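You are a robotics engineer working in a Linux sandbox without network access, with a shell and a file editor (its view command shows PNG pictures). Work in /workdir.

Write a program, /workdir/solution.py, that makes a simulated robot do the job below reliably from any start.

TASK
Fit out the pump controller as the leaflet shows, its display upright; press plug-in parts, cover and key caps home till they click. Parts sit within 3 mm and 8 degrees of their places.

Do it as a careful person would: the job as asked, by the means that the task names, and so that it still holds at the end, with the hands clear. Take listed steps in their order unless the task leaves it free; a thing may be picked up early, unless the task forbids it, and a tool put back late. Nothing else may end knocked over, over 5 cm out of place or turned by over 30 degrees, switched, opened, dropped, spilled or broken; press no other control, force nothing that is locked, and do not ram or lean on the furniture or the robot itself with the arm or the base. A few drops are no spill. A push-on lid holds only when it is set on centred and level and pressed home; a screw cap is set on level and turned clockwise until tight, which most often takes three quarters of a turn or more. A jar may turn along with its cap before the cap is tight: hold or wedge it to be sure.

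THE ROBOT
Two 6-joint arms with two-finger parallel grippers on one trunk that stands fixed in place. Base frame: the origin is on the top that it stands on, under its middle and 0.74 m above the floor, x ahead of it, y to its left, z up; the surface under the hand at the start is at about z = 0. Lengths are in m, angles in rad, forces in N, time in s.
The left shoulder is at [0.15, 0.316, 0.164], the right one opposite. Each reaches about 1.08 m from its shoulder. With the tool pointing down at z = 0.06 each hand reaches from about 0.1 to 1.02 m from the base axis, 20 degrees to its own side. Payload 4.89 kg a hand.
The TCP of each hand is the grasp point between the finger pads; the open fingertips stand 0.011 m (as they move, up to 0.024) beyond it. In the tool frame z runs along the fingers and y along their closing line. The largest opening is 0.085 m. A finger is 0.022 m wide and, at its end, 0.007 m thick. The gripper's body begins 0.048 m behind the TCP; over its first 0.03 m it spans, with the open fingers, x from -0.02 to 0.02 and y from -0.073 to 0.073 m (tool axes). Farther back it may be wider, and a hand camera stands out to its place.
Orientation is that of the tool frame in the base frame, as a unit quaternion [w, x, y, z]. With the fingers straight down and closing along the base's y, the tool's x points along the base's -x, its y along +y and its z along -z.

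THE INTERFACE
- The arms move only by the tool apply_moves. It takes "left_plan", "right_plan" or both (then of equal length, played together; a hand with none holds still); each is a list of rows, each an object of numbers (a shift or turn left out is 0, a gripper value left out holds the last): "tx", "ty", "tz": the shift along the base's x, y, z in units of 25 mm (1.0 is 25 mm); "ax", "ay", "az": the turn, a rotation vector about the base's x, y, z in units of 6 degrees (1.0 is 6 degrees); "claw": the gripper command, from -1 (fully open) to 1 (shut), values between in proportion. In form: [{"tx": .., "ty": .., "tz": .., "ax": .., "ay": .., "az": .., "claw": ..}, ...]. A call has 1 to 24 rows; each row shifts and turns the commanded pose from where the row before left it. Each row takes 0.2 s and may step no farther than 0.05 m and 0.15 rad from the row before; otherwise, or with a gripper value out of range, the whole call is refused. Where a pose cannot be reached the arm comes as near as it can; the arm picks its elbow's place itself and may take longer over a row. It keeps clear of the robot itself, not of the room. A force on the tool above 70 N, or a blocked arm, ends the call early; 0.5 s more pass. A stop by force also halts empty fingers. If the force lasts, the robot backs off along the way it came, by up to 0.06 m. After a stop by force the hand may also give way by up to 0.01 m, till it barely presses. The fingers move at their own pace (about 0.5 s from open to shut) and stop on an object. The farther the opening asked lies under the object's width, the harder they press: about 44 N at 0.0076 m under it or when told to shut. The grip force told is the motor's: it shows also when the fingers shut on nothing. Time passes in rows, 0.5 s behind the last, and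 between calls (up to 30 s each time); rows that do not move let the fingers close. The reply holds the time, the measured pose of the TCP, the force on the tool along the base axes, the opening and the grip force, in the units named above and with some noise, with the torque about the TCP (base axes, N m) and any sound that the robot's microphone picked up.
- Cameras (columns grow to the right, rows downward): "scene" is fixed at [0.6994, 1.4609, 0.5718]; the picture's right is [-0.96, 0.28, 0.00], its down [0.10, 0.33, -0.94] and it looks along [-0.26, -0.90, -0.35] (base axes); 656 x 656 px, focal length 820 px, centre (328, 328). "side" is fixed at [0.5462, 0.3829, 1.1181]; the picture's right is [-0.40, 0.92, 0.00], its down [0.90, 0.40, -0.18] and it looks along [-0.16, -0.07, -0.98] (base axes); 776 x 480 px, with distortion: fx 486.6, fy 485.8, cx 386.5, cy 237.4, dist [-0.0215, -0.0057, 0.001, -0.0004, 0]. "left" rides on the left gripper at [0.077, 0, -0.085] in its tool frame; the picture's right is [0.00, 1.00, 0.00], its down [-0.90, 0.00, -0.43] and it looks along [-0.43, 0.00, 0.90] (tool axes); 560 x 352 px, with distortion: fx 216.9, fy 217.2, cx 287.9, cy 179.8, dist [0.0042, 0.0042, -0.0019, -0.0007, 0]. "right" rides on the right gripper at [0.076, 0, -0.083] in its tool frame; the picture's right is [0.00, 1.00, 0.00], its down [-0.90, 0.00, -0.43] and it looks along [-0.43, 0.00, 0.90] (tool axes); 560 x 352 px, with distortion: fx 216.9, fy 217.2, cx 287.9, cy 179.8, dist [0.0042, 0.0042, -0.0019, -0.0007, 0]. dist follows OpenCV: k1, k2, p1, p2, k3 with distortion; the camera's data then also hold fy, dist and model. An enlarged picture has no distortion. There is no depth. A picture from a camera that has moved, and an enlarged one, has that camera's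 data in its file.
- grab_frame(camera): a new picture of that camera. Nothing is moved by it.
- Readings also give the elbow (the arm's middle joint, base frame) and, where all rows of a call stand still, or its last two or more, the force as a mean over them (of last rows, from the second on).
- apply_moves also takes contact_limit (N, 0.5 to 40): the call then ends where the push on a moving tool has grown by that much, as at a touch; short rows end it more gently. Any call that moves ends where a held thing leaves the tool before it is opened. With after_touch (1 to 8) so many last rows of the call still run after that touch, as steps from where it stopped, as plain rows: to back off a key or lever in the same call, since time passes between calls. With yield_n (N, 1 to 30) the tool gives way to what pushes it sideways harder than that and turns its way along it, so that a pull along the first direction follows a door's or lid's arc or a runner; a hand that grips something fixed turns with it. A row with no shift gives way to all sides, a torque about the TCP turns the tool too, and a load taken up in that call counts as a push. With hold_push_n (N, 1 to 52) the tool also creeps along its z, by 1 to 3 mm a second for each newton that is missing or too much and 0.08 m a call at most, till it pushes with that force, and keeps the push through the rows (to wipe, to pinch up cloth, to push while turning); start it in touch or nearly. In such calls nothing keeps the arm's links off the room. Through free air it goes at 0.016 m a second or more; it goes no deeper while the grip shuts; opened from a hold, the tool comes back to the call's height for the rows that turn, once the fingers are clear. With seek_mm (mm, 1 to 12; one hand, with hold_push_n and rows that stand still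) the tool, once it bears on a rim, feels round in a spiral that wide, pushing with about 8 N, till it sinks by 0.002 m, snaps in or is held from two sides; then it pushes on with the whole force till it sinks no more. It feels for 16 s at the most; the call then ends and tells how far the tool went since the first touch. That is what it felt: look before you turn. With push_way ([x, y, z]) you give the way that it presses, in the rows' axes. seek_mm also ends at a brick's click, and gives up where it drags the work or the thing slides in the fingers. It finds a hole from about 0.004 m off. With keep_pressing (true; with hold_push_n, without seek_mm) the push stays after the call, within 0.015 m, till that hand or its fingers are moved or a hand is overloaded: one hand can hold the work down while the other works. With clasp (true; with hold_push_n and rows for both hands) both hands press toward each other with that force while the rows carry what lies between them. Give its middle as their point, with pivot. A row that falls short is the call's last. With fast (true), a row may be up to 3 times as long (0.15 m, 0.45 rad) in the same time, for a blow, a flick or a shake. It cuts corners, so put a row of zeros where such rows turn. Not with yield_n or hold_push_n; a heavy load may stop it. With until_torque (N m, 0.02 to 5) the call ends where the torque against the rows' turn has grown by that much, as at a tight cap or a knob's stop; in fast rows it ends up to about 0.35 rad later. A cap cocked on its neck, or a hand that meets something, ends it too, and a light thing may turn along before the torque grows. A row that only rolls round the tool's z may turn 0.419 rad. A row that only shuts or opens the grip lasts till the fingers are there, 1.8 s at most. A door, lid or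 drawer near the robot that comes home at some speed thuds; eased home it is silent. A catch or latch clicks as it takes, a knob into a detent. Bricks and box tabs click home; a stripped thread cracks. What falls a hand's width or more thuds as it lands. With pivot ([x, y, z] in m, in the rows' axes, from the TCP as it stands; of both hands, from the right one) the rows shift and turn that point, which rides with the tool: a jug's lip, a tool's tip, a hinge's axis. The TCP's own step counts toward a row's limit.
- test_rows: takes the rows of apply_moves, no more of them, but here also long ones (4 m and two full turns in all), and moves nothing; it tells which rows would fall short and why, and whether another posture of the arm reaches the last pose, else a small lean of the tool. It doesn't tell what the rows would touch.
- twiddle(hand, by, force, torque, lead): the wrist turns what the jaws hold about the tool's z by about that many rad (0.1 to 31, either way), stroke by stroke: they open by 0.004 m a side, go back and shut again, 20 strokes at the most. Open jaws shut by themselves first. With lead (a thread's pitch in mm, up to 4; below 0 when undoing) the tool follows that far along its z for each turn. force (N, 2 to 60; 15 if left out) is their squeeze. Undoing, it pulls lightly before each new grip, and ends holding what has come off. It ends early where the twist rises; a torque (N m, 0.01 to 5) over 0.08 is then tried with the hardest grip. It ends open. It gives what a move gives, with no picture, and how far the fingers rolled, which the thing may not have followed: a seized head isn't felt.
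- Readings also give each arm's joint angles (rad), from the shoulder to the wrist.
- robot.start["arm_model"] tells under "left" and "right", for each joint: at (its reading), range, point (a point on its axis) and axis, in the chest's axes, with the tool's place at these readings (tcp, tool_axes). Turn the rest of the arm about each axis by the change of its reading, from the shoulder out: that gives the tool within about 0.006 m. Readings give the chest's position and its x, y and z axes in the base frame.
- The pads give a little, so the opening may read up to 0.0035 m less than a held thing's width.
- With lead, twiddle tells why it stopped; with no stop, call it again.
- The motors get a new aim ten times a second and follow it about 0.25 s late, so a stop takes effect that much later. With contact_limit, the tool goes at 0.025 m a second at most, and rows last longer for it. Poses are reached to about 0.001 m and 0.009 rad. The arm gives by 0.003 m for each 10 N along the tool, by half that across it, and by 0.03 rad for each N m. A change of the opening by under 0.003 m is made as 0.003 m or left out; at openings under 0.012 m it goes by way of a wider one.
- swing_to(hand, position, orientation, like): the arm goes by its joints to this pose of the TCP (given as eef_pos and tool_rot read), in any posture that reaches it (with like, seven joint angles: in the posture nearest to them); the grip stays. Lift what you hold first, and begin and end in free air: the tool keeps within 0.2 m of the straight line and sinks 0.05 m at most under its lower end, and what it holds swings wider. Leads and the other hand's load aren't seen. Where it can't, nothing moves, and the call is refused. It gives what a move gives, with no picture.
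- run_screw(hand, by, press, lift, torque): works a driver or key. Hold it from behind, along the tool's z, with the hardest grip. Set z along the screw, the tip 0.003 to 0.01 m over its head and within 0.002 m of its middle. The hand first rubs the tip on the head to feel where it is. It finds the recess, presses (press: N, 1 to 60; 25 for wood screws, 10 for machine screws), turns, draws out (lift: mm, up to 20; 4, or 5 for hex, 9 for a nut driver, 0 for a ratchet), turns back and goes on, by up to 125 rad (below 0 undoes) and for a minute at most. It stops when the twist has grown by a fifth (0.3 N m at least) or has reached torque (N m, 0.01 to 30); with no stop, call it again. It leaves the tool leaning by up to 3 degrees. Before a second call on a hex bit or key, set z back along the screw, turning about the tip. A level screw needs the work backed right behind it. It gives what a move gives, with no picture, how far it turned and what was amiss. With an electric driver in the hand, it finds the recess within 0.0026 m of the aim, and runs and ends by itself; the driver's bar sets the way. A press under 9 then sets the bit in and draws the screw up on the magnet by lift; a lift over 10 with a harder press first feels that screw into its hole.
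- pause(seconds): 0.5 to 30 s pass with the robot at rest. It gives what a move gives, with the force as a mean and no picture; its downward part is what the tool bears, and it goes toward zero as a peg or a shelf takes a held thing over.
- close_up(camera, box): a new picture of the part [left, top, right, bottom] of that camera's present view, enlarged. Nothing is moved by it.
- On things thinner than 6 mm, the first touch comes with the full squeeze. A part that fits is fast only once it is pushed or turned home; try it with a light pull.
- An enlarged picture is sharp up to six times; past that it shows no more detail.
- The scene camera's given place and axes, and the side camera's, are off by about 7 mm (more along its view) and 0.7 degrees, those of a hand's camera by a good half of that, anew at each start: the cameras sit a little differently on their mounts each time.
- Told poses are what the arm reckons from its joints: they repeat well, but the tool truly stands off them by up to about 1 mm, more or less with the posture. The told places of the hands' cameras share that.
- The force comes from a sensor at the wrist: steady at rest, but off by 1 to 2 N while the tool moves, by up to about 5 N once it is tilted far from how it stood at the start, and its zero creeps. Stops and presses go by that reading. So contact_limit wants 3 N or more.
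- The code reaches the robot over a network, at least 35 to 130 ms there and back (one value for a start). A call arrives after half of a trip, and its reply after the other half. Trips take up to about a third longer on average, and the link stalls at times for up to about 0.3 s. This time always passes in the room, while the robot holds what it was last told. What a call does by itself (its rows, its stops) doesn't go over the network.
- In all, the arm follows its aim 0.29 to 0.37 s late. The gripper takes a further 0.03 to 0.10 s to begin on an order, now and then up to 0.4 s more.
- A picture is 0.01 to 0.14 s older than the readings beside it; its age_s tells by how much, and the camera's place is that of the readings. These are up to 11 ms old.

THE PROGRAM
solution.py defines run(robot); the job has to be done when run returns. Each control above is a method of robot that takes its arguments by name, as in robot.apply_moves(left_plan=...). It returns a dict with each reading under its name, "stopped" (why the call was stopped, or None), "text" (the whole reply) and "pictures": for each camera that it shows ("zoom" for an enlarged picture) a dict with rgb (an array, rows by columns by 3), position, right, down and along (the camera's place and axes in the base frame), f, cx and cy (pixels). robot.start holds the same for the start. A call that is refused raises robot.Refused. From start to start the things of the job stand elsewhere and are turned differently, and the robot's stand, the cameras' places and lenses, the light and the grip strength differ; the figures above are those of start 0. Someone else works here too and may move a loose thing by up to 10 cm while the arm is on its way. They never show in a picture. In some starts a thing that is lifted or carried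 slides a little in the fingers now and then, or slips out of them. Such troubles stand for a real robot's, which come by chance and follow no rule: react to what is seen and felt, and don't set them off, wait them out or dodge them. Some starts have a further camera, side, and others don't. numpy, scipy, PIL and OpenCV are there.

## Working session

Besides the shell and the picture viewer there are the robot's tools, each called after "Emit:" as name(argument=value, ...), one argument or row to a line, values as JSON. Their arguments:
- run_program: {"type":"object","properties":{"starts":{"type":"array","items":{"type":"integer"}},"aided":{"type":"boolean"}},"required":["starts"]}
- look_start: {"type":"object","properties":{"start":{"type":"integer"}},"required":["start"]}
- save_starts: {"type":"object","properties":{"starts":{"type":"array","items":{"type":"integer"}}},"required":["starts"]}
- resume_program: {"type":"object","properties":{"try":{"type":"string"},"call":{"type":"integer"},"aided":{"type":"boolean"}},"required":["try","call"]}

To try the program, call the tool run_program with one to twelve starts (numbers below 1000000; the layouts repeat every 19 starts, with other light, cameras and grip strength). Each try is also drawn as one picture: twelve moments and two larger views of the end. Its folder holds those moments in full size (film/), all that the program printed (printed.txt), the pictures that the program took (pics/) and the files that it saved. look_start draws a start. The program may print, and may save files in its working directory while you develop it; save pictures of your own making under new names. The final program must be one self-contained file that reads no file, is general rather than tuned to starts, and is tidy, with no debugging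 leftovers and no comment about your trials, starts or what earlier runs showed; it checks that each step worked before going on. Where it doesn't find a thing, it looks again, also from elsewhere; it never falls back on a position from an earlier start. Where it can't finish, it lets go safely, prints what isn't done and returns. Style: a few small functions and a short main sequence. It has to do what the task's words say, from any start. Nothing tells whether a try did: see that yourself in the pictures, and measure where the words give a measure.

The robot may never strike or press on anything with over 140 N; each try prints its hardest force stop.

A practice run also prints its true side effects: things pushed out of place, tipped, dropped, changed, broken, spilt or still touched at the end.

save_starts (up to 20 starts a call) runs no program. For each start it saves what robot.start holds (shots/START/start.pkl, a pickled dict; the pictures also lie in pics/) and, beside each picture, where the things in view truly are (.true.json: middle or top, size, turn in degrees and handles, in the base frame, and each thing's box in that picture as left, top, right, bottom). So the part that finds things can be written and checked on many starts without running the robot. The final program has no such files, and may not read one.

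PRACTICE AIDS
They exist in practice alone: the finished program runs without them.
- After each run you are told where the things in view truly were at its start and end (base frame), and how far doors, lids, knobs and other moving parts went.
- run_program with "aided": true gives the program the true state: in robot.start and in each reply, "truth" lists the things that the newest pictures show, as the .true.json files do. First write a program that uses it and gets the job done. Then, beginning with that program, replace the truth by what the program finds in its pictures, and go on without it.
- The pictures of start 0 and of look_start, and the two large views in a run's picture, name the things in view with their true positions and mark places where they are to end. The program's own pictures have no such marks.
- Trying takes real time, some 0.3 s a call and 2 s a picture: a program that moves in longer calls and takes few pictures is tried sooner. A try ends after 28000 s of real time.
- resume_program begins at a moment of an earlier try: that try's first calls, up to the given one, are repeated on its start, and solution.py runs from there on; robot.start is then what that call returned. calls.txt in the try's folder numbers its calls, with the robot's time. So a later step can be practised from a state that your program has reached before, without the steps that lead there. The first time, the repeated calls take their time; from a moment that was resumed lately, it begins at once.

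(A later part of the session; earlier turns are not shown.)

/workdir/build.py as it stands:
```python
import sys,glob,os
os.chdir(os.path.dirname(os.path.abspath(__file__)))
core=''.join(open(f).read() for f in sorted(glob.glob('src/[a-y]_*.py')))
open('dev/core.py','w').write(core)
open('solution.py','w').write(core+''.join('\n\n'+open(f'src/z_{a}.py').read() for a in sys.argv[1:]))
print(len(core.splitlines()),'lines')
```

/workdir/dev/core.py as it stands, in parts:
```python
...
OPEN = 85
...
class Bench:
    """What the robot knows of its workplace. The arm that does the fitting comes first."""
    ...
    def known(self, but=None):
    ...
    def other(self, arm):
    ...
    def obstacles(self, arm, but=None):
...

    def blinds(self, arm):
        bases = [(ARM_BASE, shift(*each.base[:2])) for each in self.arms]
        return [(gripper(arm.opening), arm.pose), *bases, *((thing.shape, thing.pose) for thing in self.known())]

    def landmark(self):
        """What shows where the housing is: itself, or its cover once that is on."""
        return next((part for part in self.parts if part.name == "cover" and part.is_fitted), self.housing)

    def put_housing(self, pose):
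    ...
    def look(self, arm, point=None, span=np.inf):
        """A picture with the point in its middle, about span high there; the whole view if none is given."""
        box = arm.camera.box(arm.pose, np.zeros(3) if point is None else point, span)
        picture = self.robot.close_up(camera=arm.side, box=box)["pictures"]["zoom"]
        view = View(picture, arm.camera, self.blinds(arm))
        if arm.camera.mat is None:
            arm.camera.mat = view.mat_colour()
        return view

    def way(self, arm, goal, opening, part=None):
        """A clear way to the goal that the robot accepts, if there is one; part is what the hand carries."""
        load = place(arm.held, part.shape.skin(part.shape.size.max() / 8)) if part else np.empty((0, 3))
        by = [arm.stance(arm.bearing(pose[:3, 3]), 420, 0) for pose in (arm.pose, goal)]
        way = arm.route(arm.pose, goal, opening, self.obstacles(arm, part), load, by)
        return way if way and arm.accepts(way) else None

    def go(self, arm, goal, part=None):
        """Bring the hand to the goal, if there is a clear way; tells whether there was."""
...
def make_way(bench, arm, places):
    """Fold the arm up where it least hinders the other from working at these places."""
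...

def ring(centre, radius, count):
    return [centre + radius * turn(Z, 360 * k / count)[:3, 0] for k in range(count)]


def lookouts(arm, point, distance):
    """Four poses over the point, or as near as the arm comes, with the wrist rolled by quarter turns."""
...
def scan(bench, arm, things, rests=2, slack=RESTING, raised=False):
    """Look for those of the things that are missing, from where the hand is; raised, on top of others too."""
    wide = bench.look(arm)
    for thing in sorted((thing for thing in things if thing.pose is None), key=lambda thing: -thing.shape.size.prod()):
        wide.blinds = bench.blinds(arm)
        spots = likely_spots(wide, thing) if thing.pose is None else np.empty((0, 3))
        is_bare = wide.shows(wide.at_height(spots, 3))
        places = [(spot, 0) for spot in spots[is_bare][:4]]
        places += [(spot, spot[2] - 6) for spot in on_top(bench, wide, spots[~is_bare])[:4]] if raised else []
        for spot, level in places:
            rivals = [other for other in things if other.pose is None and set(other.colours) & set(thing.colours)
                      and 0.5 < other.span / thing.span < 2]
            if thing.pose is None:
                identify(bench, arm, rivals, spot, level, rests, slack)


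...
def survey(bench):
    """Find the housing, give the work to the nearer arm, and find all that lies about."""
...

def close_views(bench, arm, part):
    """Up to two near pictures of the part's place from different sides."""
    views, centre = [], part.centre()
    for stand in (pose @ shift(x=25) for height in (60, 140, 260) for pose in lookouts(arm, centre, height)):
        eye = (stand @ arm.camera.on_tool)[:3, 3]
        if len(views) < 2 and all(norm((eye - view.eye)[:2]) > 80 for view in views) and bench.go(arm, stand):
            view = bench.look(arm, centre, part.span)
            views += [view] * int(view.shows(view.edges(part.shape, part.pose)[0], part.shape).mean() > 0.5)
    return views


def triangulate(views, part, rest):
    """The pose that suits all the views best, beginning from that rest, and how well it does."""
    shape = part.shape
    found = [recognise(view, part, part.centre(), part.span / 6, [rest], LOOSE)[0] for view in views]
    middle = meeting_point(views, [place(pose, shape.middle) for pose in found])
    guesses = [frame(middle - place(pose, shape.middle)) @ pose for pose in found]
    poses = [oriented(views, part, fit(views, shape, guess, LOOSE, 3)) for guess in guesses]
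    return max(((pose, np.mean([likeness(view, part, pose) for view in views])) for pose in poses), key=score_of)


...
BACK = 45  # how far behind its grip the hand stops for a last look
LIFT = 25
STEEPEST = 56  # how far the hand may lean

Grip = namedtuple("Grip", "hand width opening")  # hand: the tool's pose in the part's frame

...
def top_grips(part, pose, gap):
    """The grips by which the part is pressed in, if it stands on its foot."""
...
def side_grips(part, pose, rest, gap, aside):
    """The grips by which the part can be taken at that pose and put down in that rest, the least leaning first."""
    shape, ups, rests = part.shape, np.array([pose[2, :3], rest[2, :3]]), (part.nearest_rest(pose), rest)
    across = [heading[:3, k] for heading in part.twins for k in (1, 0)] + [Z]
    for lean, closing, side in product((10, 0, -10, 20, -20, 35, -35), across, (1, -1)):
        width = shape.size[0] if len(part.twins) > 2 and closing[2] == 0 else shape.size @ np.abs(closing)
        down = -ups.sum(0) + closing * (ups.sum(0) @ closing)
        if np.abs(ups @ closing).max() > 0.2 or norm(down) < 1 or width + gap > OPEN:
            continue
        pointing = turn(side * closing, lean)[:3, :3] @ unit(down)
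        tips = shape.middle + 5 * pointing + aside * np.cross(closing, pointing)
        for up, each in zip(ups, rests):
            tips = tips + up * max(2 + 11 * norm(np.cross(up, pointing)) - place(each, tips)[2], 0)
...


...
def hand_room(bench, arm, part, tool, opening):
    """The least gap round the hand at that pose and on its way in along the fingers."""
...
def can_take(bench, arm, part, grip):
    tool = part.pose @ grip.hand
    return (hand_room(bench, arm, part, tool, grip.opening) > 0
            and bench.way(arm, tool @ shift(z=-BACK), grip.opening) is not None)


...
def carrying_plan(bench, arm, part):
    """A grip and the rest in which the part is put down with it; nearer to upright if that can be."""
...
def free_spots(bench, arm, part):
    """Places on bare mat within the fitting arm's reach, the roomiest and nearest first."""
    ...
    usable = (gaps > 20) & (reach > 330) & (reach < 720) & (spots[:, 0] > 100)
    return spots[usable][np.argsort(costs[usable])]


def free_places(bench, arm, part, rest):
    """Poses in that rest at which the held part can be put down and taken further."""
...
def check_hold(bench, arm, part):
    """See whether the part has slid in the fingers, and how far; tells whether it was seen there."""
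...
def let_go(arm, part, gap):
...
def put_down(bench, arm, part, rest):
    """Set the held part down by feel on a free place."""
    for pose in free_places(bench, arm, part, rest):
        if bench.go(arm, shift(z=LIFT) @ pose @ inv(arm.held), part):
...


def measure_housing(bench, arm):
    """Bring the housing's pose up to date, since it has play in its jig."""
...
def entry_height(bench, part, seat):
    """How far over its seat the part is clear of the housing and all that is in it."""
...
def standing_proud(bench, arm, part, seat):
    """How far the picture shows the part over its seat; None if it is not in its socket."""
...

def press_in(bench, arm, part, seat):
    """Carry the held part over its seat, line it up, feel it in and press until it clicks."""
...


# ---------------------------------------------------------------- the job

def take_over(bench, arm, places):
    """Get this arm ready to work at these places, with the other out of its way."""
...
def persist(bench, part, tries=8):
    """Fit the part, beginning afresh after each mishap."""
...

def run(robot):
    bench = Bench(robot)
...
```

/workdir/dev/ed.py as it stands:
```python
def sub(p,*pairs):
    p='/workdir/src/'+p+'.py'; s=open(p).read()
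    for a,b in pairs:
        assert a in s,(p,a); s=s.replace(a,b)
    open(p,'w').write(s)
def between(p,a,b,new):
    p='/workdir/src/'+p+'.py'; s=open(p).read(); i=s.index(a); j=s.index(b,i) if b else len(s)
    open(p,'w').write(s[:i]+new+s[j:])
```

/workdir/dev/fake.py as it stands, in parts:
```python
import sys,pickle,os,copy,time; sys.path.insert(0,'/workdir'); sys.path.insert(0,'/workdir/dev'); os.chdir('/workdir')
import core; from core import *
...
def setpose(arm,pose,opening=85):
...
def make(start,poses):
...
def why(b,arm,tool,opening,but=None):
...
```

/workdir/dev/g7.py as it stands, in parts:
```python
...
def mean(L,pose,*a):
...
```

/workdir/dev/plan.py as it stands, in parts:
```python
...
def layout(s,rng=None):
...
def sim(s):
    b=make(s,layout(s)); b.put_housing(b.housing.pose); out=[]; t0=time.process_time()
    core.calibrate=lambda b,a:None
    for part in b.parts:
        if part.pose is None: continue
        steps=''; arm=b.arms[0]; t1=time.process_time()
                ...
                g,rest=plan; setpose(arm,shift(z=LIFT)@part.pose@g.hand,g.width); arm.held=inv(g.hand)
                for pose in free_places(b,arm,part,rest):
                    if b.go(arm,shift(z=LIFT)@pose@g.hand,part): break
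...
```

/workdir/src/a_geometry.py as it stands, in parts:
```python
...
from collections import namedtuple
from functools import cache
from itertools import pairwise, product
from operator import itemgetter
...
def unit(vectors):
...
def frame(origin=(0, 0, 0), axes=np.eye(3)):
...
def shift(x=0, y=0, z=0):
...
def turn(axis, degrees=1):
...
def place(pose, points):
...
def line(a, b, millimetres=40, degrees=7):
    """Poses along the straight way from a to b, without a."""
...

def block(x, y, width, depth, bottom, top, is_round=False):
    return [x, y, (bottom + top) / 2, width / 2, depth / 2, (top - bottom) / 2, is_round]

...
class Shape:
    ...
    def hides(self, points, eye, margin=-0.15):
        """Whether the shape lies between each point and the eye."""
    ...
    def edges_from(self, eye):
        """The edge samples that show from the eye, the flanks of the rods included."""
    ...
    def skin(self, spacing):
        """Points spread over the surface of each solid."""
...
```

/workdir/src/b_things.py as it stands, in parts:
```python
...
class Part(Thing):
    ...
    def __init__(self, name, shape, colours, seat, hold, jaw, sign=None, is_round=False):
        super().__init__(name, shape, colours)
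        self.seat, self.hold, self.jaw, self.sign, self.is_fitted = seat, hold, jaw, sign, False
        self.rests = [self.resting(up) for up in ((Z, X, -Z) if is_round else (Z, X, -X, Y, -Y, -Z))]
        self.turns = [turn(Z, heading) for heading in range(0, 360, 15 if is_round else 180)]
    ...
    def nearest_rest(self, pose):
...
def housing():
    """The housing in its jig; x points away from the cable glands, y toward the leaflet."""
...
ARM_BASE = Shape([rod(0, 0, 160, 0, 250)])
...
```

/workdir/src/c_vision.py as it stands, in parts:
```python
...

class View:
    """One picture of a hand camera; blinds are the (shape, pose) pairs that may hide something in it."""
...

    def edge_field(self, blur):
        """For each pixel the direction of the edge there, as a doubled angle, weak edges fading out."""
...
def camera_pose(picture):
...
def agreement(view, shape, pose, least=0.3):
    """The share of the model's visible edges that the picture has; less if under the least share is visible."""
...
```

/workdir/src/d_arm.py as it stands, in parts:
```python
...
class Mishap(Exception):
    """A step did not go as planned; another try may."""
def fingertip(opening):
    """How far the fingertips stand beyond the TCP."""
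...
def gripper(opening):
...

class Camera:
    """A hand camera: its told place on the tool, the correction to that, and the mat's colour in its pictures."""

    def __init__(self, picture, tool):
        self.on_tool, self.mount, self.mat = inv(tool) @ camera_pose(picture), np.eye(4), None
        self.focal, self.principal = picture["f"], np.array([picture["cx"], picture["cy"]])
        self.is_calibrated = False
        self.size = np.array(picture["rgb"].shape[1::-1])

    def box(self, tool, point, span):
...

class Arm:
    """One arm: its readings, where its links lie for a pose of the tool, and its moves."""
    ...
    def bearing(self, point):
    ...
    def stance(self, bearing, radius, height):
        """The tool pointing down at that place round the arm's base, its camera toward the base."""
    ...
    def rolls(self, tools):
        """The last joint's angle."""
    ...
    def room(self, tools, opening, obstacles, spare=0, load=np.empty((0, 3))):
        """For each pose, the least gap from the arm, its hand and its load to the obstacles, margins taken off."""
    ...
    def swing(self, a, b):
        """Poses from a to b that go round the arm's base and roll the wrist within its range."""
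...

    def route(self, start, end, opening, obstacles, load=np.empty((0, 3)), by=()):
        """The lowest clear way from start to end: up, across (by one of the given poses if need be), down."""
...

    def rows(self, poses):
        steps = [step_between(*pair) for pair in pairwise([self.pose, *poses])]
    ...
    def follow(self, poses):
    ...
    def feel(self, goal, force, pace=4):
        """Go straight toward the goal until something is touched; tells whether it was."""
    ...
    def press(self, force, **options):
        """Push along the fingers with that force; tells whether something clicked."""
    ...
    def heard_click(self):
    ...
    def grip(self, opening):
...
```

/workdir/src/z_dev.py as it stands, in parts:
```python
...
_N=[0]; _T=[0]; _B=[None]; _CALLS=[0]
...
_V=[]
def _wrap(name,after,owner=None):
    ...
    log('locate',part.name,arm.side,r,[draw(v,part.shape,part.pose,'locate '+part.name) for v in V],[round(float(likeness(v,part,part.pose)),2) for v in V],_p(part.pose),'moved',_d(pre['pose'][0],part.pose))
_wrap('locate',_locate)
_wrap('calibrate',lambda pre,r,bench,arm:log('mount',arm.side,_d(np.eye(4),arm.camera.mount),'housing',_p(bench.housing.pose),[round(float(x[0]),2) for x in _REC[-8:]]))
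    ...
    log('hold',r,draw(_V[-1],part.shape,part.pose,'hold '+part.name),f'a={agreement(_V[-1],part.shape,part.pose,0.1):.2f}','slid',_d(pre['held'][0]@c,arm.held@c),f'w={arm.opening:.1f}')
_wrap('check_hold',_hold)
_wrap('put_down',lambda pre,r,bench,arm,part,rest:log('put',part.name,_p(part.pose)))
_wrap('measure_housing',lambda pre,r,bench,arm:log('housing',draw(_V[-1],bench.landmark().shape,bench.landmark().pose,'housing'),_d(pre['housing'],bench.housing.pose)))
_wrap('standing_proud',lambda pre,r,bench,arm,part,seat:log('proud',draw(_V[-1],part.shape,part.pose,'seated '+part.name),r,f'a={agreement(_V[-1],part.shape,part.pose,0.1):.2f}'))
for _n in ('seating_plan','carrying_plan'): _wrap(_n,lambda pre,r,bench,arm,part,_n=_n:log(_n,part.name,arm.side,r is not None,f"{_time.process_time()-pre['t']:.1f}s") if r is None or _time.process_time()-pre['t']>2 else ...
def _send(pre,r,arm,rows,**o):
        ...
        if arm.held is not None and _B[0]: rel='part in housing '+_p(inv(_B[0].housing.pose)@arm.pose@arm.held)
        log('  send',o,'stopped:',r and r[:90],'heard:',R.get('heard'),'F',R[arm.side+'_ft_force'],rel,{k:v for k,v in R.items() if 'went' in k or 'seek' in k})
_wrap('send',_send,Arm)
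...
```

View /workdir/runs/013_start13/pics/000_side.png

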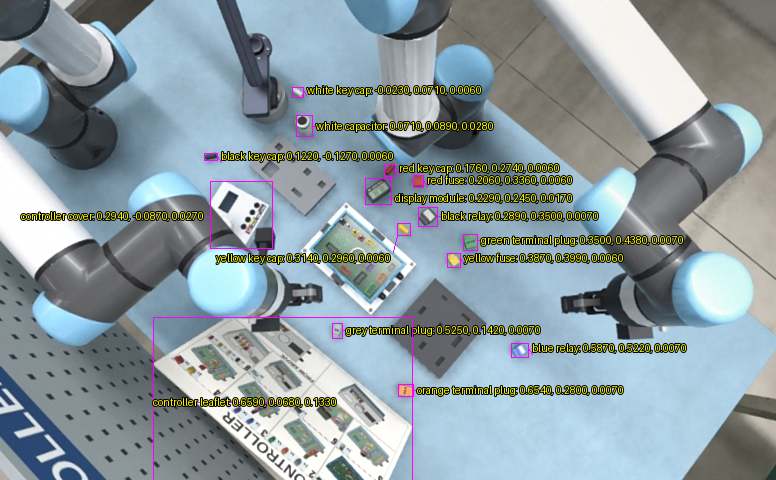

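View /workdir/runs/013_start13/pics/000_scene.png

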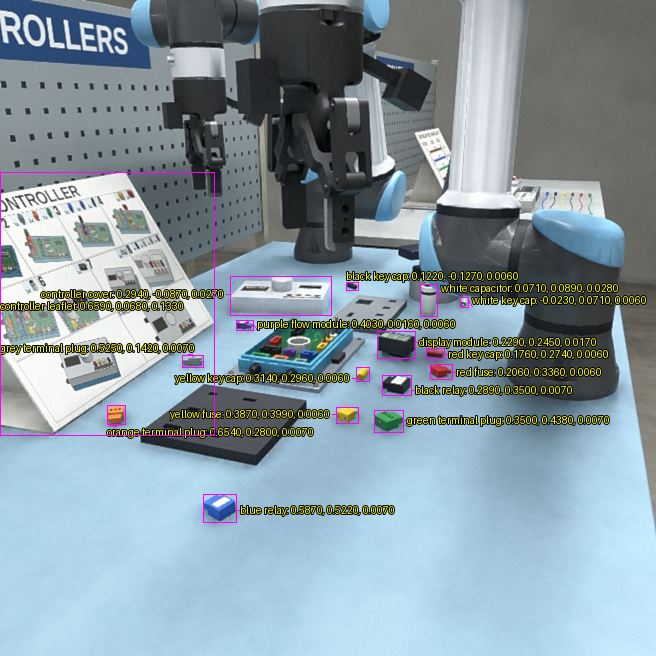

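```bash
cd /workdir && cat > /tmp/e2.py <<'E'
import sys; sys.path.insert(0,'/workdir/dev')
from ed import *
between('c_vision','class View:','    def edge_field(','''class Sight:
    """What a hand camera takes in from its told pose; blinds are the (shape, pose) pairs that may hide something."""

    def __init__(self, camera, told, lens, blinds):
        self.camera, self.told, self.blinds = camera, told, blinds
        self.focal, self.principal = lens["f"], np.array([lens["cx"], lens["cy"]]) - 0.5
        self.size = np.array(lens["rgb"].shape[1::-1])

    @property
    def pose(self):
        return self.told @ self.camera.mount

    @property
    def eye(self):
        return self.pose[:3, 3]

    def pixels(self, points):
        local = place(inv(self.pose), points)
        return local[..., :2] * self.focal / np.maximum(local[..., 2:], 1) + self.principal

    def pixel_size(self, point):
        return max(place(inv(self.pose), point)[2], 1) / self.focal

    def at_height(self, points, height):
        """Where the lines of sight through the points have that height."""
        return points + (self.eye - points) * (height - points[:, 2:]) / (self.eye[2] - points[:, 2:])

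    def shows(self, points, but=None):
        pixels = self.pixels(points)
        seen = ((pixels > 6) & (pixels < self.size - 7)).all(1)
        for shape, pose in self.blinds:
            if shape is not but:
                seen[seen] = ~shape.hides(place(inv(pose), points[seen]), place(inv(pose), self.eye), 0.3)
        return seen

    def edges(self, shape, pose):
        """Points and directions of the shape's edges that face the camera."""
        edges = shape.edges_from(place(inv(pose), self.eye))
        return place(pose, edges[:, :3]), edges[:, 3:] @ pose[:3, :3].T

    def box(self, point, span):
        """The part of the view that has the point in its middle and is about span high there."""
        half = np.round(self.size / 2 * np.clip(span / self.pixel_size(point) / self.size[1], 1 / 6, 1))
        middle = np.clip(np.round(self.pixels(point)), half, self.size - half)
        return [int(value) for value in (*(middle - half), *(middle + half))]


class View(Sight):
    """One picture of a hand camera."""

    def __init__(self, camera, picture, blinds):
        super().__init__(camera, camera_pose(picture), picture, blinds)
        self.rgb = cv2.GaussianBlur(picture["rgb"].astype(np.float32), (0, 0), 0.8)
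        self.grain = np.median(norm(self.rgb[2:] - self.rgb[:-2], axis=2)) / 2

    def sample(self, image, points):
        """The image's values where the points lie in the picture, 0 outside it."""
        pixels = np.clip(self.pixels(points), -9, 9999).astype(np.float32)
        return cv2.remap(image, pixels.reshape(len(points), -1, 2), None, cv2.INTER_LINEAR).reshape(
            points.shape[:-1] + image.shape[2:])

''')
between('d_arm','class Camera:','class Arm:','''class Camera:
    """A hand camera: its told place on the tool, the correction to that, and the mat's colour in its pictures."""

    def __init__(self, picture, tool):
        self.lens, self.on_tool, self.mount = picture, inv(tool) @ camera_pose(picture), np.eye(4)
        self.mat, self.is_calibrated = None, False


''')
between('e_bench','    def blinds(','    def landmark(','''    def sight(self, arm, tool):
        """What the arm's camera takes in with the tool at that pose."""
        blinds = [(gripper(arm.opening), tool)] + [(ARM_BASE, shift(*each.base[:2])) for each in self.arms]
        blinds += [(thing.shape, thing.pose) for thing in self.known()]
        return Sight(arm.camera, tool @ arm.camera.on_tool, arm.camera.lens, blinds)

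''')
sub('e_bench',('''        box = arm.camera.box(arm.pose, np.zeros(3) if point is None else point, span)
        picture = self.robot.close_up(camera=arm.side, box=box)["pictures"]["zoom"]
        view = View(picture, arm.camera, self.blinds(arm))
''','''        sight = self.sight(arm, arm.pose)
        reply = self.robot.close_up(camera=arm.side, box=sight.box(np.zeros(3) if point is None else point, span))
        view = View(arm.camera, reply["pictures"]["zoom"], sight.blinds)
'''),('wide.blinds = bench.blinds(arm)','wide.blinds = bench.sight(arm, arm.pose).blinds'))
between('e_bench','def close_views(','def triangulate(','''def close_views(bench, arm, part):
    """Up to two near pictures of the part's place from different sides."""
    views, centre = [], part.centre()
    for aside, height in [(0, 60), (0, 130), (80, 80), (150, 120), (0, 260), (200, 260)]:
        for stand in (pose @ shift(x=25) for point in ring(centre, aside, 8 if aside else 1)
                      for pose in lookouts(arm, point, height)):
            sight = bench.sight(arm, stand)
            is_new = all(unit(sight.eye - centre) @ unit(view.eye - centre) < np.cos(np.radians(30)) for view in views)
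            if is_new and sight.shows(sight.edges(part.shape, part.pose)[0], part.shape).mean() > 0.6 and bench.go(arm, stand):
                views.append(bench.look(arm, centre, part.span))
            if len(views) == 2:
                return views
    return views


''')
sub('f_job',('''    across = [heading[:3, k] for heading in part.twins for k in (1, 0)] + [Z]
    for lean, closing, side in product((10, 0, -10, 20, -20, 35, -35), across, (1, -1)):
        width = shape.size[0] if len(part.twins) > 2 and closing[2] == 0 else shape.size @ np.abs(closing)
        down = -ups.sum(0) + closing * (ups.sum(0) @ closing)
        if np.abs(ups @ closing).max() > 0.2 or norm(down) < 1 or width + gap > OPEN:
            continue
''','''    across = [heading[:3, 1] for heading in part.turns[:len(part.turns) // 2]] if part.is_round else [Y, X]
    for lean, closing, side in product(LEANS, across + [Z], (1, -1)):
        width = shape.size[0] if part.is_round and closing[2] == 0 else shape.size @ np.abs(closing)
        down = -ups.sum(0) + closing * (ups.sum(0) @ closing)
        if np.abs(ups @ closing).max() > 0.15 or norm(down) < 1 or width + gap > OPEN:
            continue
'''),('STEEPEST = 56  # how far the hand may lean\n','STEEPEST = 56  # how far the hand may lean\nLEANS = (10, 0, -10, 20, -20, 28, -28, 35, -35, 44, -44)  # from halfway between a part\'s two upward ways\n'),
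('''    tool = part.pose @ grip.hand
    return (hand_room(bench, arm, part, tool, grip.opening) > 0
            and bench.way(arm, tool @ shift(z=-BACK), grip.opening) is not None)
''','''    tool = part.pose @ grip.hand
    return hand_room(bench, arm, part, tool, grip.opening) > 0 and all(
        bench.way(arm, goal, grip.opening) for goal in (tool @ shift(z=-BACK), shift(z=LIFT) @ tool))
'''),
('for pose in free_places(bench, arm, part, rest):','for pose in islice(free_places(bench, arm, part, rest), 40):'),
('    return spots[usable][np.argsort(costs[usable])]\n','    return spots[usable][np.argsort(costs[usable])][:60]\n'))
sub('a_geometry',('import pairwise, product','import islice, pairwise, product'))
sub('b_things',('''        self.seat, self.hold, self.jaw, self.sign, self.is_fitted = seat, hold, jaw, sign, False
''','''        self.seat, self.hold, self.jaw, self.sign = seat, hold, jaw, sign
        self.is_round, self.is_fitted = is_round, False
'''))
E
python3 /tmp/e2.py && python3 build.py dev && cd dev && python3 - <<'E'
s=open('plan.py').read()
a=s.index('            n=0\n'); b=s.index("            if n<2:")
s=s[:a]+"            n=len(close_views(b,arm,part))\n"+s[b:]
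s=s.replace("    core.calibrate=lambda b,a:None\n","    core.calibrate=lambda b,a:None\n    Bench.look=lambda b,a,*k:b.sight(a,a.pose)\n").replace("for pose in free_places(b,arm,part,rest):","for pose in islice(free_places(b,arm,part,rest),40):")
open('plan.py','w').write(s)
E
(OMP_NUM_THREADS=1 timeout 550 python3 plan.py 2 3 4 5 6 7 8 9 0 1 > /tmp/pa.txt 2>&1 & OMP_NUM_THREADS=1 timeout 550 python3 plan.py 13 14 15 16 17 18 10 11 12 > /tmp/pb.txt 2>&1; wait); cat /tmp/pa.txt /tmp/pb.txt
```

```text
1321 lines
2 US US US US LUS US LUS LUS US(10s) S S LUS hLhLhUhUhU!loop white key cap@[ 520. -332.   13.](388s) LUS(5s) LUS 412s
3 US LUS US LUS US US US LUS S S S US US L'US US 14s
4 US US US LUS LUS LUS US US S US S LUS LUS US LUS 11s
5 US US LUS LUS US US LUS LUS S S S LUS US LUS LUS 15s
6 US LUS US US US US US v0h!no grip red fuse@[523. 335.   6.](10s) S S S US LUS US LUS 21s
7 L'LLLL!loop grey plug@[407. 390.   7.] US LUS LUS US LUS LUS US S S S US L'US(5s) US L'US 18s
8 US US LUS LUS LUS LUS LUS LUS S S S LUS US LUS LUS 11s
13 US US US US LUS LUS US US US(10s) S S !no place black key cap@[ 122. -127.    6.](33s) v1h!no grip white key cap@[-23.  71.   6.](66s) LUS LUS 117s
14 LUS US US US LUS US US LUS S v1h!no grip display@[ 88. -39.  16.](27s) S LUS !no place white key cap@[ 42. 160.   6.](27s) LUS LUS 66s
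15 LLUS L'US US US LUS US LUS LUS S S S US LUS LUS US 12s
16 LUS US LUS LUS US US LUS LUS S S S LUS LUS LUS LUS 13s
17 US US US LUS LUS US US US S S S US LUS LUS LUS 11s
18 U'S US US US US US US LUS S S S LUS LUS US LUS 11s
10 LLUS LUS LUS US US US US LUS S S S LUS US US LUS 11s
11 LUS US US US US US U'S US S S S LUS LUS US LUS 10s
12 LUS US US LUS LUS US US US S S S US LUS LUS US 12s
```

```bash
cd /workdir/dev && cat > p3.py <<'E'
from plan import *
s=int(sys.argv[1]); name=sys.argv[2]; ai=int(sys.argv[3]) if len(sys.argv)>3 else 0
b=make(s,layout(s)); b.put_housing(b.housing.pose); arm=b.arms[ai]
for part in b.parts:
    if part.name==name: break
    part.is_fitted=True
b.put_housing(b.housing.pose)
if ai: make_way(b,b.arms[0],[part.centre(),b.housing.centre()])
print(part.name,part.pose[:3,3],part.pose[:3,2], b.other(arm).pose[:3,3])
def show(g):
    t=part.pose@g.hand; r=hand_room(b,arm,part,t,g.opening)
    return r,(t[:3,2].round(2).tolist(),t[:3,0].round(2).tolist(),g.width,why(b,arm,t,g.opening,part),r.round(1),arm.rolls(t[None]).round(),[b.way(arm,x,g.opening) is not None for x in (t@shift(z=-BACK),shift(z=LIFT)@t)] if r>0 else '')
for rest in (part.rests[0],part.nearest_rest(part.pose)):
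  R=sorted([show(g) for g in (*top_grips(part,part.pose,5),*side_grips(part,part.pose,rest,5,0))],key=lambda x:-x[0])
  for r in R[:6]: print(*r[1])
  print()
plan=carrying_plan(b,arm,part)
if plan:
    g,rest=plan; print('plan',show(g)[1],rest[2,:3]); setpose(arm,shift(z=LIFT)@part.pose@g.hand,g.width); arm.held=inv(g.hand)
    print('spots',len(free_spots(b,arm,part)))
    t=time.time()
    for pose in islice(free_places(b,arm,part,rest),5): print(pose[:3,3],pose[:3,2],b.way(arm,shift(z=LIFT)@pose@g.hand,g.width,part) is not None,round(time.time()-t,1))
    load = place(arm.held, part.shape.skin(part.shape.size.max() / 8))
    for h in (0,30,80,150,250,350): print(h,arm.room([shift(z=h)@arm.pose],g.width,b.obstacles(arm,part),12,load).round(1),end='; ')
E
export OMP_NUM_THREADS=1; (timeout 100 python3 p3.py 7 'grey plug'; timeout 100 python3 p3.py 13 'black key cap'; timeout 100 python3 p3.py 13 'white key cap') > /tmp/pa.txt 2>&1 & (timeout 100 python3 p3.py 14 display; timeout 100 python3 p3.py 14 display 1; timeout 100 python3 p3.py 14 'white key cap';  timeout 100 python3 p3.py 2 'white key cap') > /tmp/pb.txt 2>&1; wait; sed 's/np.float64//g' /tmp/pa.txt /tmp/pb.txt
```

```text
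grey plug [507.6 339.    7. ] [-0.9 -0.3  0. ] [-173.2 -653.4  400. ]
[0.54, 0.2, -0.82] [-0.77, -0.28, -0.57] 14.0 ({'housing': -1.5, 'black holder': -0.3}, (1.1)) -1.5 [-17.] 
[0.66, 0.24, -0.71] [0.66, 0.24, 0.71] 14.0 ({'housing': -6.9}, (1.1)) -6.9 [163.] 
[0.77, 0.28, -0.57] [0.54, 0.2, 0.82] 14.0 ({'housing': -11.3, 'display': -0.4}, (1.1)) -11.3 [164.] 
[0.66, 0.24, -0.71] [-0.66, -0.24, -0.71] 14.0 ({'housing': -16.3}, (1.1)) -16.3 [-17.] 

[0.0, 0.0, -1.0] [-0.94, -0.34, 0.0] 14.0 ({'black holder': -0.4}, (1.1)) -0.4 [-14.] 
[0.0, 0.0, -1.0] [0.94, 0.34, 0.0] 14.0 ({'black holder': -0.4}, (1.1)) -0.4 [166.] 
[0.16, 0.06, -0.98] [0.93, 0.34, 0.17] 14.0 ({'black holder': -0.8}, (1.1)) -0.8 [165.] 
[0.16, 0.06, -0.98] [-0.93, -0.34, -0.17] 14.0 ({'black holder': -0.8}, (1.1)) -0.8 [-15.] 
[-0.16, -0.06, -0.98] [-0.93, -0.34, 0.17] 14.0 ({'black holder': -0.9}, (1.1)) -0.9 [-12.] 
[0.44, 0.16, -0.88] [0.83, 0.3, 0.47] 14.0 ({'black holder': -1.1}, (1.1)) -1.1 [163.] 

plan ([-0.16, -0.06, -0.98], [-0.93, -0.34, 0.17], (14.0), ({}, (1.1)), (1.1), array([-12.]), [True, True]) [1. 0. 0.]
spots 32
[413.9 402.3   7. ] [-0.5 -0.9  0. ] True 0.1
[413.9 377.1   7. ] [-0.5  0.9  0. ] True 0.3
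[406.7 375.2   7. ] [0. 1. 0.] True 0.4
[394.1 396.9   7. ] [ 0.9 -0.5  0. ] True 0.5
[399.4 377.1   7. ] [0.5 0.9 0. ] True 0.6
0 [2.7]; 30 [18.1]; 80 [43.4]; 150 [69.5]; 250 [69.5]; 350 [69.5]; black key cap [ 124.5 -139.8    6. ] [-0.2  1.   0. ] [-173.4 -653.1  400. ]
[0.11, -0.56, -0.82] [-0.16, 0.8, -0.57] 12.0 ({'mast': -9.6}, (1.1)) -10.3 [11.] 
[0.13, -0.69, -0.71] [-0.13, 0.69, -0.71] 12.0 ({'mast': -12.4}, (1.0)) -18.4 [10.] 
[0.16, -0.8, -0.57] [0.11, -0.56, 0.82] 12.0 ({}, (-inf)) -inf [-171.] 
[0.13, -0.69, -0.71] [0.13, -0.69, 0.71] 12.0 ({}, (-inf)) -inf [-170.] 

[0.0, 0.0, -1.0] [-0.98, -0.19, 0.0] 26.0 ({}, (1.4)) 1.4 [-80.] [False, False]
[0.0, 0.0, -1.0] [0.98, 0.19, 0.0] 26.0 ({}, (1.4)) 1.4 [100.] [False, False]
[-0.34, -0.07, -0.94] [-0.92, -0.18, 0.34] 26.0 ({}, (1.4)) 1.4 [-70.] [True, True]
[-0.34, -0.07, -0.94] [0.92, 0.18, -0.34] 26.0 ({}, (1.4)) 1.4 [110.] [True, True]
[-0.46, -0.09, -0.88] [-0.87, -0.17, 0.47] 26.0 ({}, (1.3)) 1.3 [-65.] [True, True]
[-0.46, -0.09, -0.88] [0.87, 0.17, -0.47] 26.0 ({}, (1.3)) 1.3 [115.] [True, True]

plan ([-0.07, 0.34, -0.94], [-0.18, 0.92, 0.34], (12.0), ({}, (1.3)), (1.3), array([8.]), [True, True]) [1. 0. 0.]
spots 60
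[353.   44.7   6. ] [-0.9  0.5  0. ] True 0.0
[354.7  51.2   6. ] [-1.  0.  0.] True 0.1
[353.   57.7   6. ] [-0.9 -0.5  0. ] True 0.2
[348.2  62.4   6. ] [-0.5 -0.9  0. ] True 0.4
[341.7  64.2   6. ] [-0. -1.  0.] True 0.5
0 [13.]; 30 [29.]; 80 [29.]; 150 [29.]; 250 [29.]; 350 [29.]; white key cap [-14.5  80.8   6. ] [-0.7 -0.8  0. ] [-173.4 -653.1  400. ]
[0.38, 0.43, -0.82] [-0.54, -0.62, -0.57] 12.0 ({'mast': -37.3}, (1.1)) -54.8 [-150.] 
[0.46, 0.53, -0.71] [-0.46, -0.53, -0.71] 12.0 ({'mast': -48.5}, (1.0)) -57.9 [-155.] 
[0.46, 0.53, -0.71] [0.46, 0.53, 0.71] 12.0 ({'mast': -48.5}, (1.0)) -57.9 [25.] 
[0.54, 0.62, -0.57] [0.38, 0.43, 0.82] 12.0 ({'mast': -59.3}, (1.0)) -62.2 [19.] 

[0.52, -0.46, -0.72] [0.54, -0.47, 0.69] 26.0 ({}, (1.3)) 1.3 [120.] [False, False]
[0.52, -0.46, -0.72] [-0.54, 0.47, -0.69] 26.0 ({}, (1.3)) 1.3 [-60.] [False, False]
[0.43, -0.38, -0.82] [0.62, -0.54, 0.57] 26.0 ({'mast': -1.6}, (1.3)) -1.6 [123.] 
[0.43, -0.38, -0.82] [-0.62, 0.54, -0.57] 26.0 ({'mast': -1.6}, (1.3)) -1.6 [-57.] 
[0.35, -0.31, -0.88] [0.67, -0.58, 0.47] 26.0 ({'mast': -6.2}, (1.3)) -6.2 [126.] 
[0.35, -0.31, -0.88] [-0.67, 0.58, -0.47] 26.0 ({'mast': -6.2}, (1.3)) -6.2 [-54.] 

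display [ 88. -39.   0.] [0. 0. 1.] [-173.4 -653.1  400. ]
[-0.36, 0.6, -0.72] [-0.37, 0.62, 0.69] 50.0 ({}, (5.0)) 5.0 [-5.] [True, True]
[-0.3, 0.49, -0.82] [-0.42, 0.7, 0.57] 50.0 ({}, (5.9)) 0.7 [-6.] [True, True]
[-0.6, -0.36, -0.72] [-0.62, -0.37, 0.69] 30.0 ({'mast': -6.2}, (4.6)) -6.2 [-70.] 
[-0.6, -0.36, -0.72] [0.62, 0.37, -0.69] 30.0 ({'mast': -6.2, 'grey holder': -1.8}, (4.6)) -6.2 [110.] 
[-0.24, 0.4, -0.88] [-0.45, 0.76, 0.47] 50.0 ({'mast': -8.4}, (6.8)) -8.4 [-7.] 
[0.0, 0.0, -1.0] [-0.52, 0.86, 0.0] 50.0 ({'mast': -10.6}, (11.5)) -10.6 [-11.] 

[-0.36, 0.6, -0.72] [-0.37, 0.62, 0.69] 50.0 ({}, (5.0)) 5.0 [-5.] [True, True]
[-0.3, 0.49, -0.82] [-0.42, 0.7, 0.57] 50.0 ({}, (5.9)) 0.7 [-6.] [True, True]
[-0.6, -0.36, -0.72] [-0.62, -0.37, 0.69] 30.0 ({'mast': -6.2}, (4.6)) -6.2 [-70.] 
[-0.6, -0.36, -0.72] [0.62, 0.37, -0.69] 30.0 ({'mast': -6.2, 'grey holder': -1.8}, (4.6)) -6.2 [110.] 
[-0.24, 0.4, -0.88] [-0.45, 0.76, 0.47] 50.0 ({'mast': -8.4}, (6.8)) -8.4 [-7.] 
[0.0, 0.0, -1.0] [-0.52, 0.86, 0.0] 50.0 ({'mast': -10.6}, (11.5)) -10.6 [-11.] 

plan ([-0.3, 0.49, -0.82], [-0.42, 0.7, 0.57], (50.0), ({}, (7.2)), (0.7), array([-6.]), [True, True]) [0. 0. 1.]
spots 29
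[341.7  51.2   0. ] [0. 0. 1.] True 0.0
[341.7  51.2   0. ] [0. 0. 1.] True 0.1
[341.7  51.2   0. ] [0. 0. 1.] True 0.1
[341.7  51.2   0. ] [0. 0. 1.] True 0.2
[341.7  51.2   0. ] [0. 0. 1.] True 0.2
0 [-8.3]; 30 [-8.8]; 80 [-2.5]; 150 [18.]; 250 [18.]; 350 [18.]; display [ 88. -39.   0.] [0. 0. 1.] [-173.4  653.5  400. ]
[-0.24, 0.4, -0.88] [-0.45, 0.76, 0.47] 50.0 ({}, (6.8)) 6.8 [105.] [False, False]
[-0.24, 0.4, -0.88] [0.45, -0.76, -0.47] 50.0 ({}, (6.8)) 6.8 [-75.] [False, False]
[-0.3, 0.49, -0.82] [0.42, -0.7, -0.57] 50.0 ({}, (5.9)) 5.9 [-81.] [False, False]
[-0.18, 0.29, -0.94] [-0.48, 0.81, 0.34] 50.0 ({'mast': 3.7}, (7.9)) 3.7 [111.] [False, False]
[-0.18, 0.29, -0.94] [0.48, -0.81, -0.34] 50.0 ({'mast': 2.0}, (7.9)) 2.0 [-69.] [False, False]
[-0.3, 0.49, -0.82] [-0.42, 0.7, 0.57] 50.0 ({}, (5.9)) 0.7 [99.] [False, False]

[-0.24, 0.4, -0.88] [-0.45, 0.76, 0.47] 50.0 ({}, (6.8)) 6.8 [105.] [False, False]
[-0.24, 0.4, -0.88] [0.45, -0.76, -0.47] 50.0 ({}, (6.8)) 6.8 [-75.] [False, False]
[-0.3, 0.49, -0.82] [0.42, -0.7, -0.57] 50.0 ({}, (5.9)) 5.9 [-81.] [False, False]
[-0.18, 0.29, -0.94] [-0.48, 0.81, 0.34] 50.0 ({'mast': 3.7}, (7.9)) 3.7 [111.] [False, False]
[-0.18, 0.29, -0.94] [0.48, -0.81, -0.34] 50.0 ({'mast': 2.0}, (7.9)) 2.0 [-69.] [False, False]
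[-0.3, 0.49, -0.82] [-0.42, 0.7, 0.57] 50.0 ({}, (5.9)) 0.7 [99.] [False, False]

white key cap [ 42.2 147.    6. ] [-0.  1.  0.] [-173.4 -653.1  400. ]
[0.01, -0.57, -0.82] [-0.01, 0.82, -0.57] 12.0 ({}, (-inf)) -inf [76.] 
[0.01, -0.82, -0.57] [0.01, -0.57, 0.82] 12.0 ({}, (-inf)) -inf [-131.] 
[0.01, -0.71, -0.71] [-0.01, 0.71, -0.71] 12.0 ({}, (-inf)) -inf [67.] 
[0.01, -0.71, -0.71] [0.01, -0.71, 0.71] 12.0 ({}, (-inf)) -inf [-113.] 

[0.0, 0.0, -1.0] [-1.0, -0.02, 0.0] 26.0 ({}, (1.4)) 1.4 [-64.] [True, True]
[0.0, 0.0, -1.0] [1.0, 0.02, 0.0] 26.0 ({}, (1.4)) 1.4 [116.] [True, True]
[-0.17, -0.0, -0.98] [-0.98, -0.02, 0.17] 26.0 ({}, (1.4)) 1.4 [-54.] [True, True]
[0.17, 0.0, -0.98] [0.98, 0.02, 0.17] 26.0 ({}, (1.4)) 1.4 [106.] [True, True]
[0.17, 0.0, -0.98] [-0.98, -0.02, -0.17] 26.0 ({}, (1.4)) 1.4 [-74.] [True, True]
[-0.17, -0.0, -0.98] [0.98, 0.02, -0.17] 26.0 ({}, (1.4)) 1.4 [126.] [True, True]

plan ([-0.17, -0.0, -0.98], [-0.98, -0.02, 0.17], (26.0), ({}, (2.1)), (2.1), array([-54.]), [True, True]) [1. 0. 0.]
spots 60
[353.   44.7   6. ] [-0.9  0.5  0. ] True 0.4
[335.2  62.4   6. ] [ 0.5 -0.9  0. ] True 0.5
[354.7  51.2   6. ] [-1.  0.  0.] True 0.6
[341.7  64.2   6. ] [-0. -1.  0.] True 0.7
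[353.   57.7   6. ] [-0.9 -0.5  0. ] True 0.8
0 [13.]; 30 [32.6]; 80 [32.6]; 150 [32.6]; 250 [32.6]; 350 [32.6]; white key cap [ 259.5 -328.6    6. ] [0.6 0.8 0. ] [-173.2  653.2  400. ]
[-0.41, -0.58, -0.71] [-0.41, -0.58, 0.71] 12.0 ({'housing': -6.4, 'grey plug': -3.6, 'blue relay': -16.1, 'yellow fuse': -4.0, 'capacitor': -14.9, 'cover': -26.2}, (1.0)) -26.2 [-27.] 
[-0.47, -0.67, -0.57] [-0.33, -0.47, 0.82] 12.0 ({'housing': -12.5, 'grey plug': -14.3, 'orange plug': -10.6, 'blue relay': -13.0, 'yellow fuse': -9.7, 'capacitor': -21.0, 'cover': -26.2}, (1.0)) -26.3 [-20.] 
[-0.33, -0.47, -0.82] [0.47, 0.67, -0.57] 12.0 ({'housing': -5.1, 'grey plug': -20.1, 'orange plug': -11.2, 'blue relay': -1.5, 'capacitor': -1.1, 'cover': -33.1, 'black key cap': -0.0}, (1.1)) -33.1 [147.] 
[-0.41, -0.58, -0.71] [0.41, 0.58, -0.71] 12.0 ({'housing': -22.9, 'grey plug': -31.1, 'orange plug': -18.4, 'blue relay': -6.7, 'yellow fuse': -4.0, 'capacitor': -14.9, 'cover': -41.1}, (1.0)) -41.1 [153.] 

[-0.14, 0.1, -0.98] [-0.81, 0.56, 0.17] 26.0 ({'yellow fuse': -0.1, 'cover': -17.1}, (1.4)) -17.1 [20.] 
[-0.14, 0.1, -0.98] [0.81, -0.56, -0.17] 26.0 ({'yellow fuse': -0.1, 'cover': -17.1}, (1.4)) -17.1 [-160.] 
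[-0.1, -0.14, -0.98] [-0.56, -0.81, 0.17] 12.0 ({'housing': -6.2, 'cover': -17.4, 'black key cap': -0.4}, (1.1)) -17.4 [-53.] 
[-0.1, -0.14, -0.98] [0.56, 0.81, -0.17] 12.0 ({'housing': -6.2, 'cover': -17.4, 'black key cap': -0.4}, (1.1)) -17.4 [127.] 
[-0.27, -0.38, -0.88] [-0.51, -0.72, 0.47] 12.0 ({'housing': -5.9, 'cover': -20.2, 'black key cap': -0.4}, (1.1)) -20.2 [-38.] 
[-0.27, -0.38, -0.88] [0.51, 0.72, -0.47] 12.0 ({'housing': -5.9, 'grey plug': -5.1, 'cover': -20.2, 'black key cap': -0.4}, (1.1)) -20.2 [142.] 
```

```bash
cd /workdir && cat > /tmp/e3.py <<'E'
import sys; sys.path.insert(0,'/workdir/dev')
from ed import *
between('d_arm','    def route(','    def rows(','''    def crossing(self, start, end, room, by):
        """The lowest clear way from start to end: up, across (by one of the given poses if need be), down."""
        lowest, squeezed = max(start[2, 3], end[2, 3]), min(room([start])[0] - 1, 0)
        heights = [lowest] + [height for height in (80, 120, 170, 260, 380) if height > lowest + 20]
        for via, height in product([[], *([pose] for pose in by)], heights):
            corners = [shift(z=height - pose[2, 3]) @ pose for pose in (start, *via, end)]
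            up, down = line(start, corners[0]), line(corners[-1], end)
            if room(up).min() > squeezed and room(down).min() > 0 and room(corners, spare=12).min() > 0:
                across = [pose for pair in pairwise(corners) for pose in self.swing(*pair)]
                if room(across, spare=12).min() > 0:
                    return up + across + down

    def route(self, start, end, room, by):
        """A clear way from start to end, with a slant at both ends if they lie in tight places."""
        def way_out(tool):
            ways = [line(tool, frame(aside) @ tool, 12) for aside in ring(70 * Z, 130, 12)]
            return max(ways, key=lambda way: (min(room(way).min(), 0), room(way[-1:])[0]))

        if room([end])[0] <= 0:
            return None
        if way := self.crossing(start, end, room, by):
            return way
        out, back = way_out(start), way_out(end)[::-1]
        way = room(out + back).min() > min(room([start])[0], 0) and self.crossing(out[-1], back[0], room, by)
        return out[3::4] + way + back[::4] + [end] if way else None

''')
sub('e_bench',('''        by = [arm.stance(arm.bearing(pose[:3, 3]), 420, 0) for pose in (arm.pose, goal)]
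        way = arm.route(arm.pose, goal, opening, self.obstacles(arm, part), load, by)
''','''        by = [arm.stance(arm.bearing(point), 420, 0) for point in (arm.pose[:3, 3], goal[:3, 3], 400 * X)]
        way = arm.route(arm.pose, goal, partial(arm.room, opening=opening, obstacles=self.obstacles(arm, part), load=load), by)
'''),('''def ring(centre, radius, count):
    return [centre + radius * turn(Z, 360 * k / count)[:3, 0] for k in range(count)]


''',''))
sub('a_geometry',('import cache','import cache, partial'),('def block(','''def ring(centre, radius, count):
    return [centre + radius * turn(Z, 360 * k / count)[:3, 0] for k in range(count)]


def block('''))
between('f_job','def press_in(','\n\n# ---------------------------------------------------------------- the job','''def line_up(bench, arm, part, seat):
    """Bring the held part to just over the mouth of its seat; gives the tool's pose for the part seated."""
    entry = entry_height(bench, part, seat)
    if not bench.go(arm, shift(z=entry + 14) @ bench.housing.pose @ seat @ inv(arm.held), part):
        raise Mishap("there is no clear way to its seat")
    is_seen = check_hold(bench, arm, part)
    if not is_seen or arm.held[2, 2] > -0.99 or fingertip(arm.opening) - place(arm.held, part.shape.high * Z)[2] < 3:
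        raise Mishap("it has slid in the fingers")
    measure_housing(bench, arm)
    tool = bench.housing.pose @ seat @ inv(arm.held)
    for rise in (6, 2):
        arm.follow([shift(z=entry + rise) @ tool])
    return tool


def push_in(bench, arm, part, seat):
    """Feel the held part into its seat and press; tells whether it clicked."""
    for _ in range(3):
        arm.feel(line_up(bench, arm, part, seat), 5, pace=2)
        if arm.heard_click() or arm.press(30, seek_mm=3) or arm.press(45):
            return True
        if check_hold(bench, arm, part) and part.pose[2, 3] < seat[2, 3] + 2:
            return False
        arm.follow([shift(z=LIFT) @ arm.pose])
    raise Mishap("it does not go into its seat")


def press_on_top(bench, arm, part):
    """Press the part down with the shut fingertips."""
    arm.grip(0)
    top = frame(place(part.pose, part.shape.high * Z) + fingertip(0) * Z, arm.pose[:3, :3])
    arm.follow([shift(z=10) @ top])
    arm.feel(shift(z=-4) @ top, 5, pace=2)
    arm.press(45)
    arm.follow([shift(z=20) @ top])


def press_in(bench, arm, part, seat):
    """Press the held part home, let go, and see that it sits there."""
    has_clicked = push_in(bench, arm, part, seat)
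    let_go(arm, part, 5)
    if not has_clicked:
        press_on_top(bench, arm, part)
    proud = standing_proud(bench, arm, part, seat)
    if not has_clicked and (proud is None or proud > 2):
        raise Mishap("it is not home")
    part.is_fitted = True
''')
between('f_job','def run(',None,'''def withdraw(bench):
    """Let go of whatever is still held and take both hands clear."""
    for arm in bench.arms:
        with suppress(Mishap):
            if arm.held is not None:
                arm.feel(shift(z=-arm.pose[2, 3]) @ arm.pose, 4)
                arm.grip(arm.opening + 12)
            arm.follow([shift(z=max(150 - arm.pose[2, 3], 0)) @ arm.pose])


def run(robot):
    bench = Bench(robot)
    try:
        survey(bench)
        for part in bench.parts:
            persist(bench, part)
    except Mishap as mishap:
        print(f"Stopped: {mishap}. Not done: {', '.join(part.name for part in bench.parts if not part.is_fitted)}.")
    withdraw(bench)
''')
sub('a_geometry',('from functools','from contextlib import suppress\nfrom functools'))
sub('z_dev',("_REC=[]\n",'''def _dump(tag,views,**k):
    def one(v):
        return dict(rgb=cv2.imencode('.png',np.clip(v.rgb+.5,0,255).astype(np.uint8))[1],told=v.told,mount=v.camera.mount,mat=v.camera.mat,focal=v.focal,principal=v.principal,grain=v.grain,
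                    blinds=[(np.column_stack([s.centres,s.halves,s.is_round]),p,next((t.name for t in _B[0].things if t.shape is s),None)) for s,p in v.blinds])
    _pk.dump(dict(views=[one(v) for v in views],**k),open(f'v{_N[0]:04d}_{tag}.pkl','wb'))
_REC=[]
'''),
("_wrap('locate',_locate)","    _dump('locate',V,name=part.name,guess=pre['pose'][0],pose=part.pose)\n_wrap('locate',_locate)"),
("_wrap('check_hold',_hold)","    _dump('hold',_V[-1:],name=part.name,tool=arm.pose,held=pre['held'][0],now=arm.held,opening=arm.opening)\n_wrap('check_hold',_hold)"),
("f'a={agreement(_V[-1],part.shape,part.pose,0.1):.2f}'))\nfor _n","f'a={agreement(_V[-1],part.shape,part.pose,0.1):.2f}',_dump('proud',_V[-1:],name=part.name,pose=part.pose,housing=bench.housing.pose) or ''))\nfor _n"),
("{k:v for k,v in R.items() if 'went' in k or 'seek' in k}","[v for k,v in R.items() if 'went' in k or 'seek' in k]"),("r and r[:90]","r and r[30:75]"))
E
python3 /tmp/e3.py && python3 build.py dev && cd dev && (OMP_NUM_THREADS=1 timeout 250 python3 plan.py 14 0 9 > /tmp/pa.txt 2>&1 & OMP_NUM_THREADS=1 timeout 250 python3 plan.py 13 1 > /tmp/pb.txt 2>&1; wait); cat /tmp/pa.txt /tmp/pb.txt
```

```text
1372 lines
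14 LUS US US US LUS US US LUS S US S LUS LUS LUS LUS 15s
0 LUS LUS LUS LUS LUS LUS US US US(7s) US S LUS L'US h!no grip yellow key cap@[118. -66.   6.](139s) LUS 158s
13 US US US US LUS LUS US US US(7s) S S !no place black key cap@[ 122. -127.    6.](73s) LUS LUS LUS 91s
1 LUS LU'S LUS US US LUS US LUS S S S LUS S LUS US 11s
```

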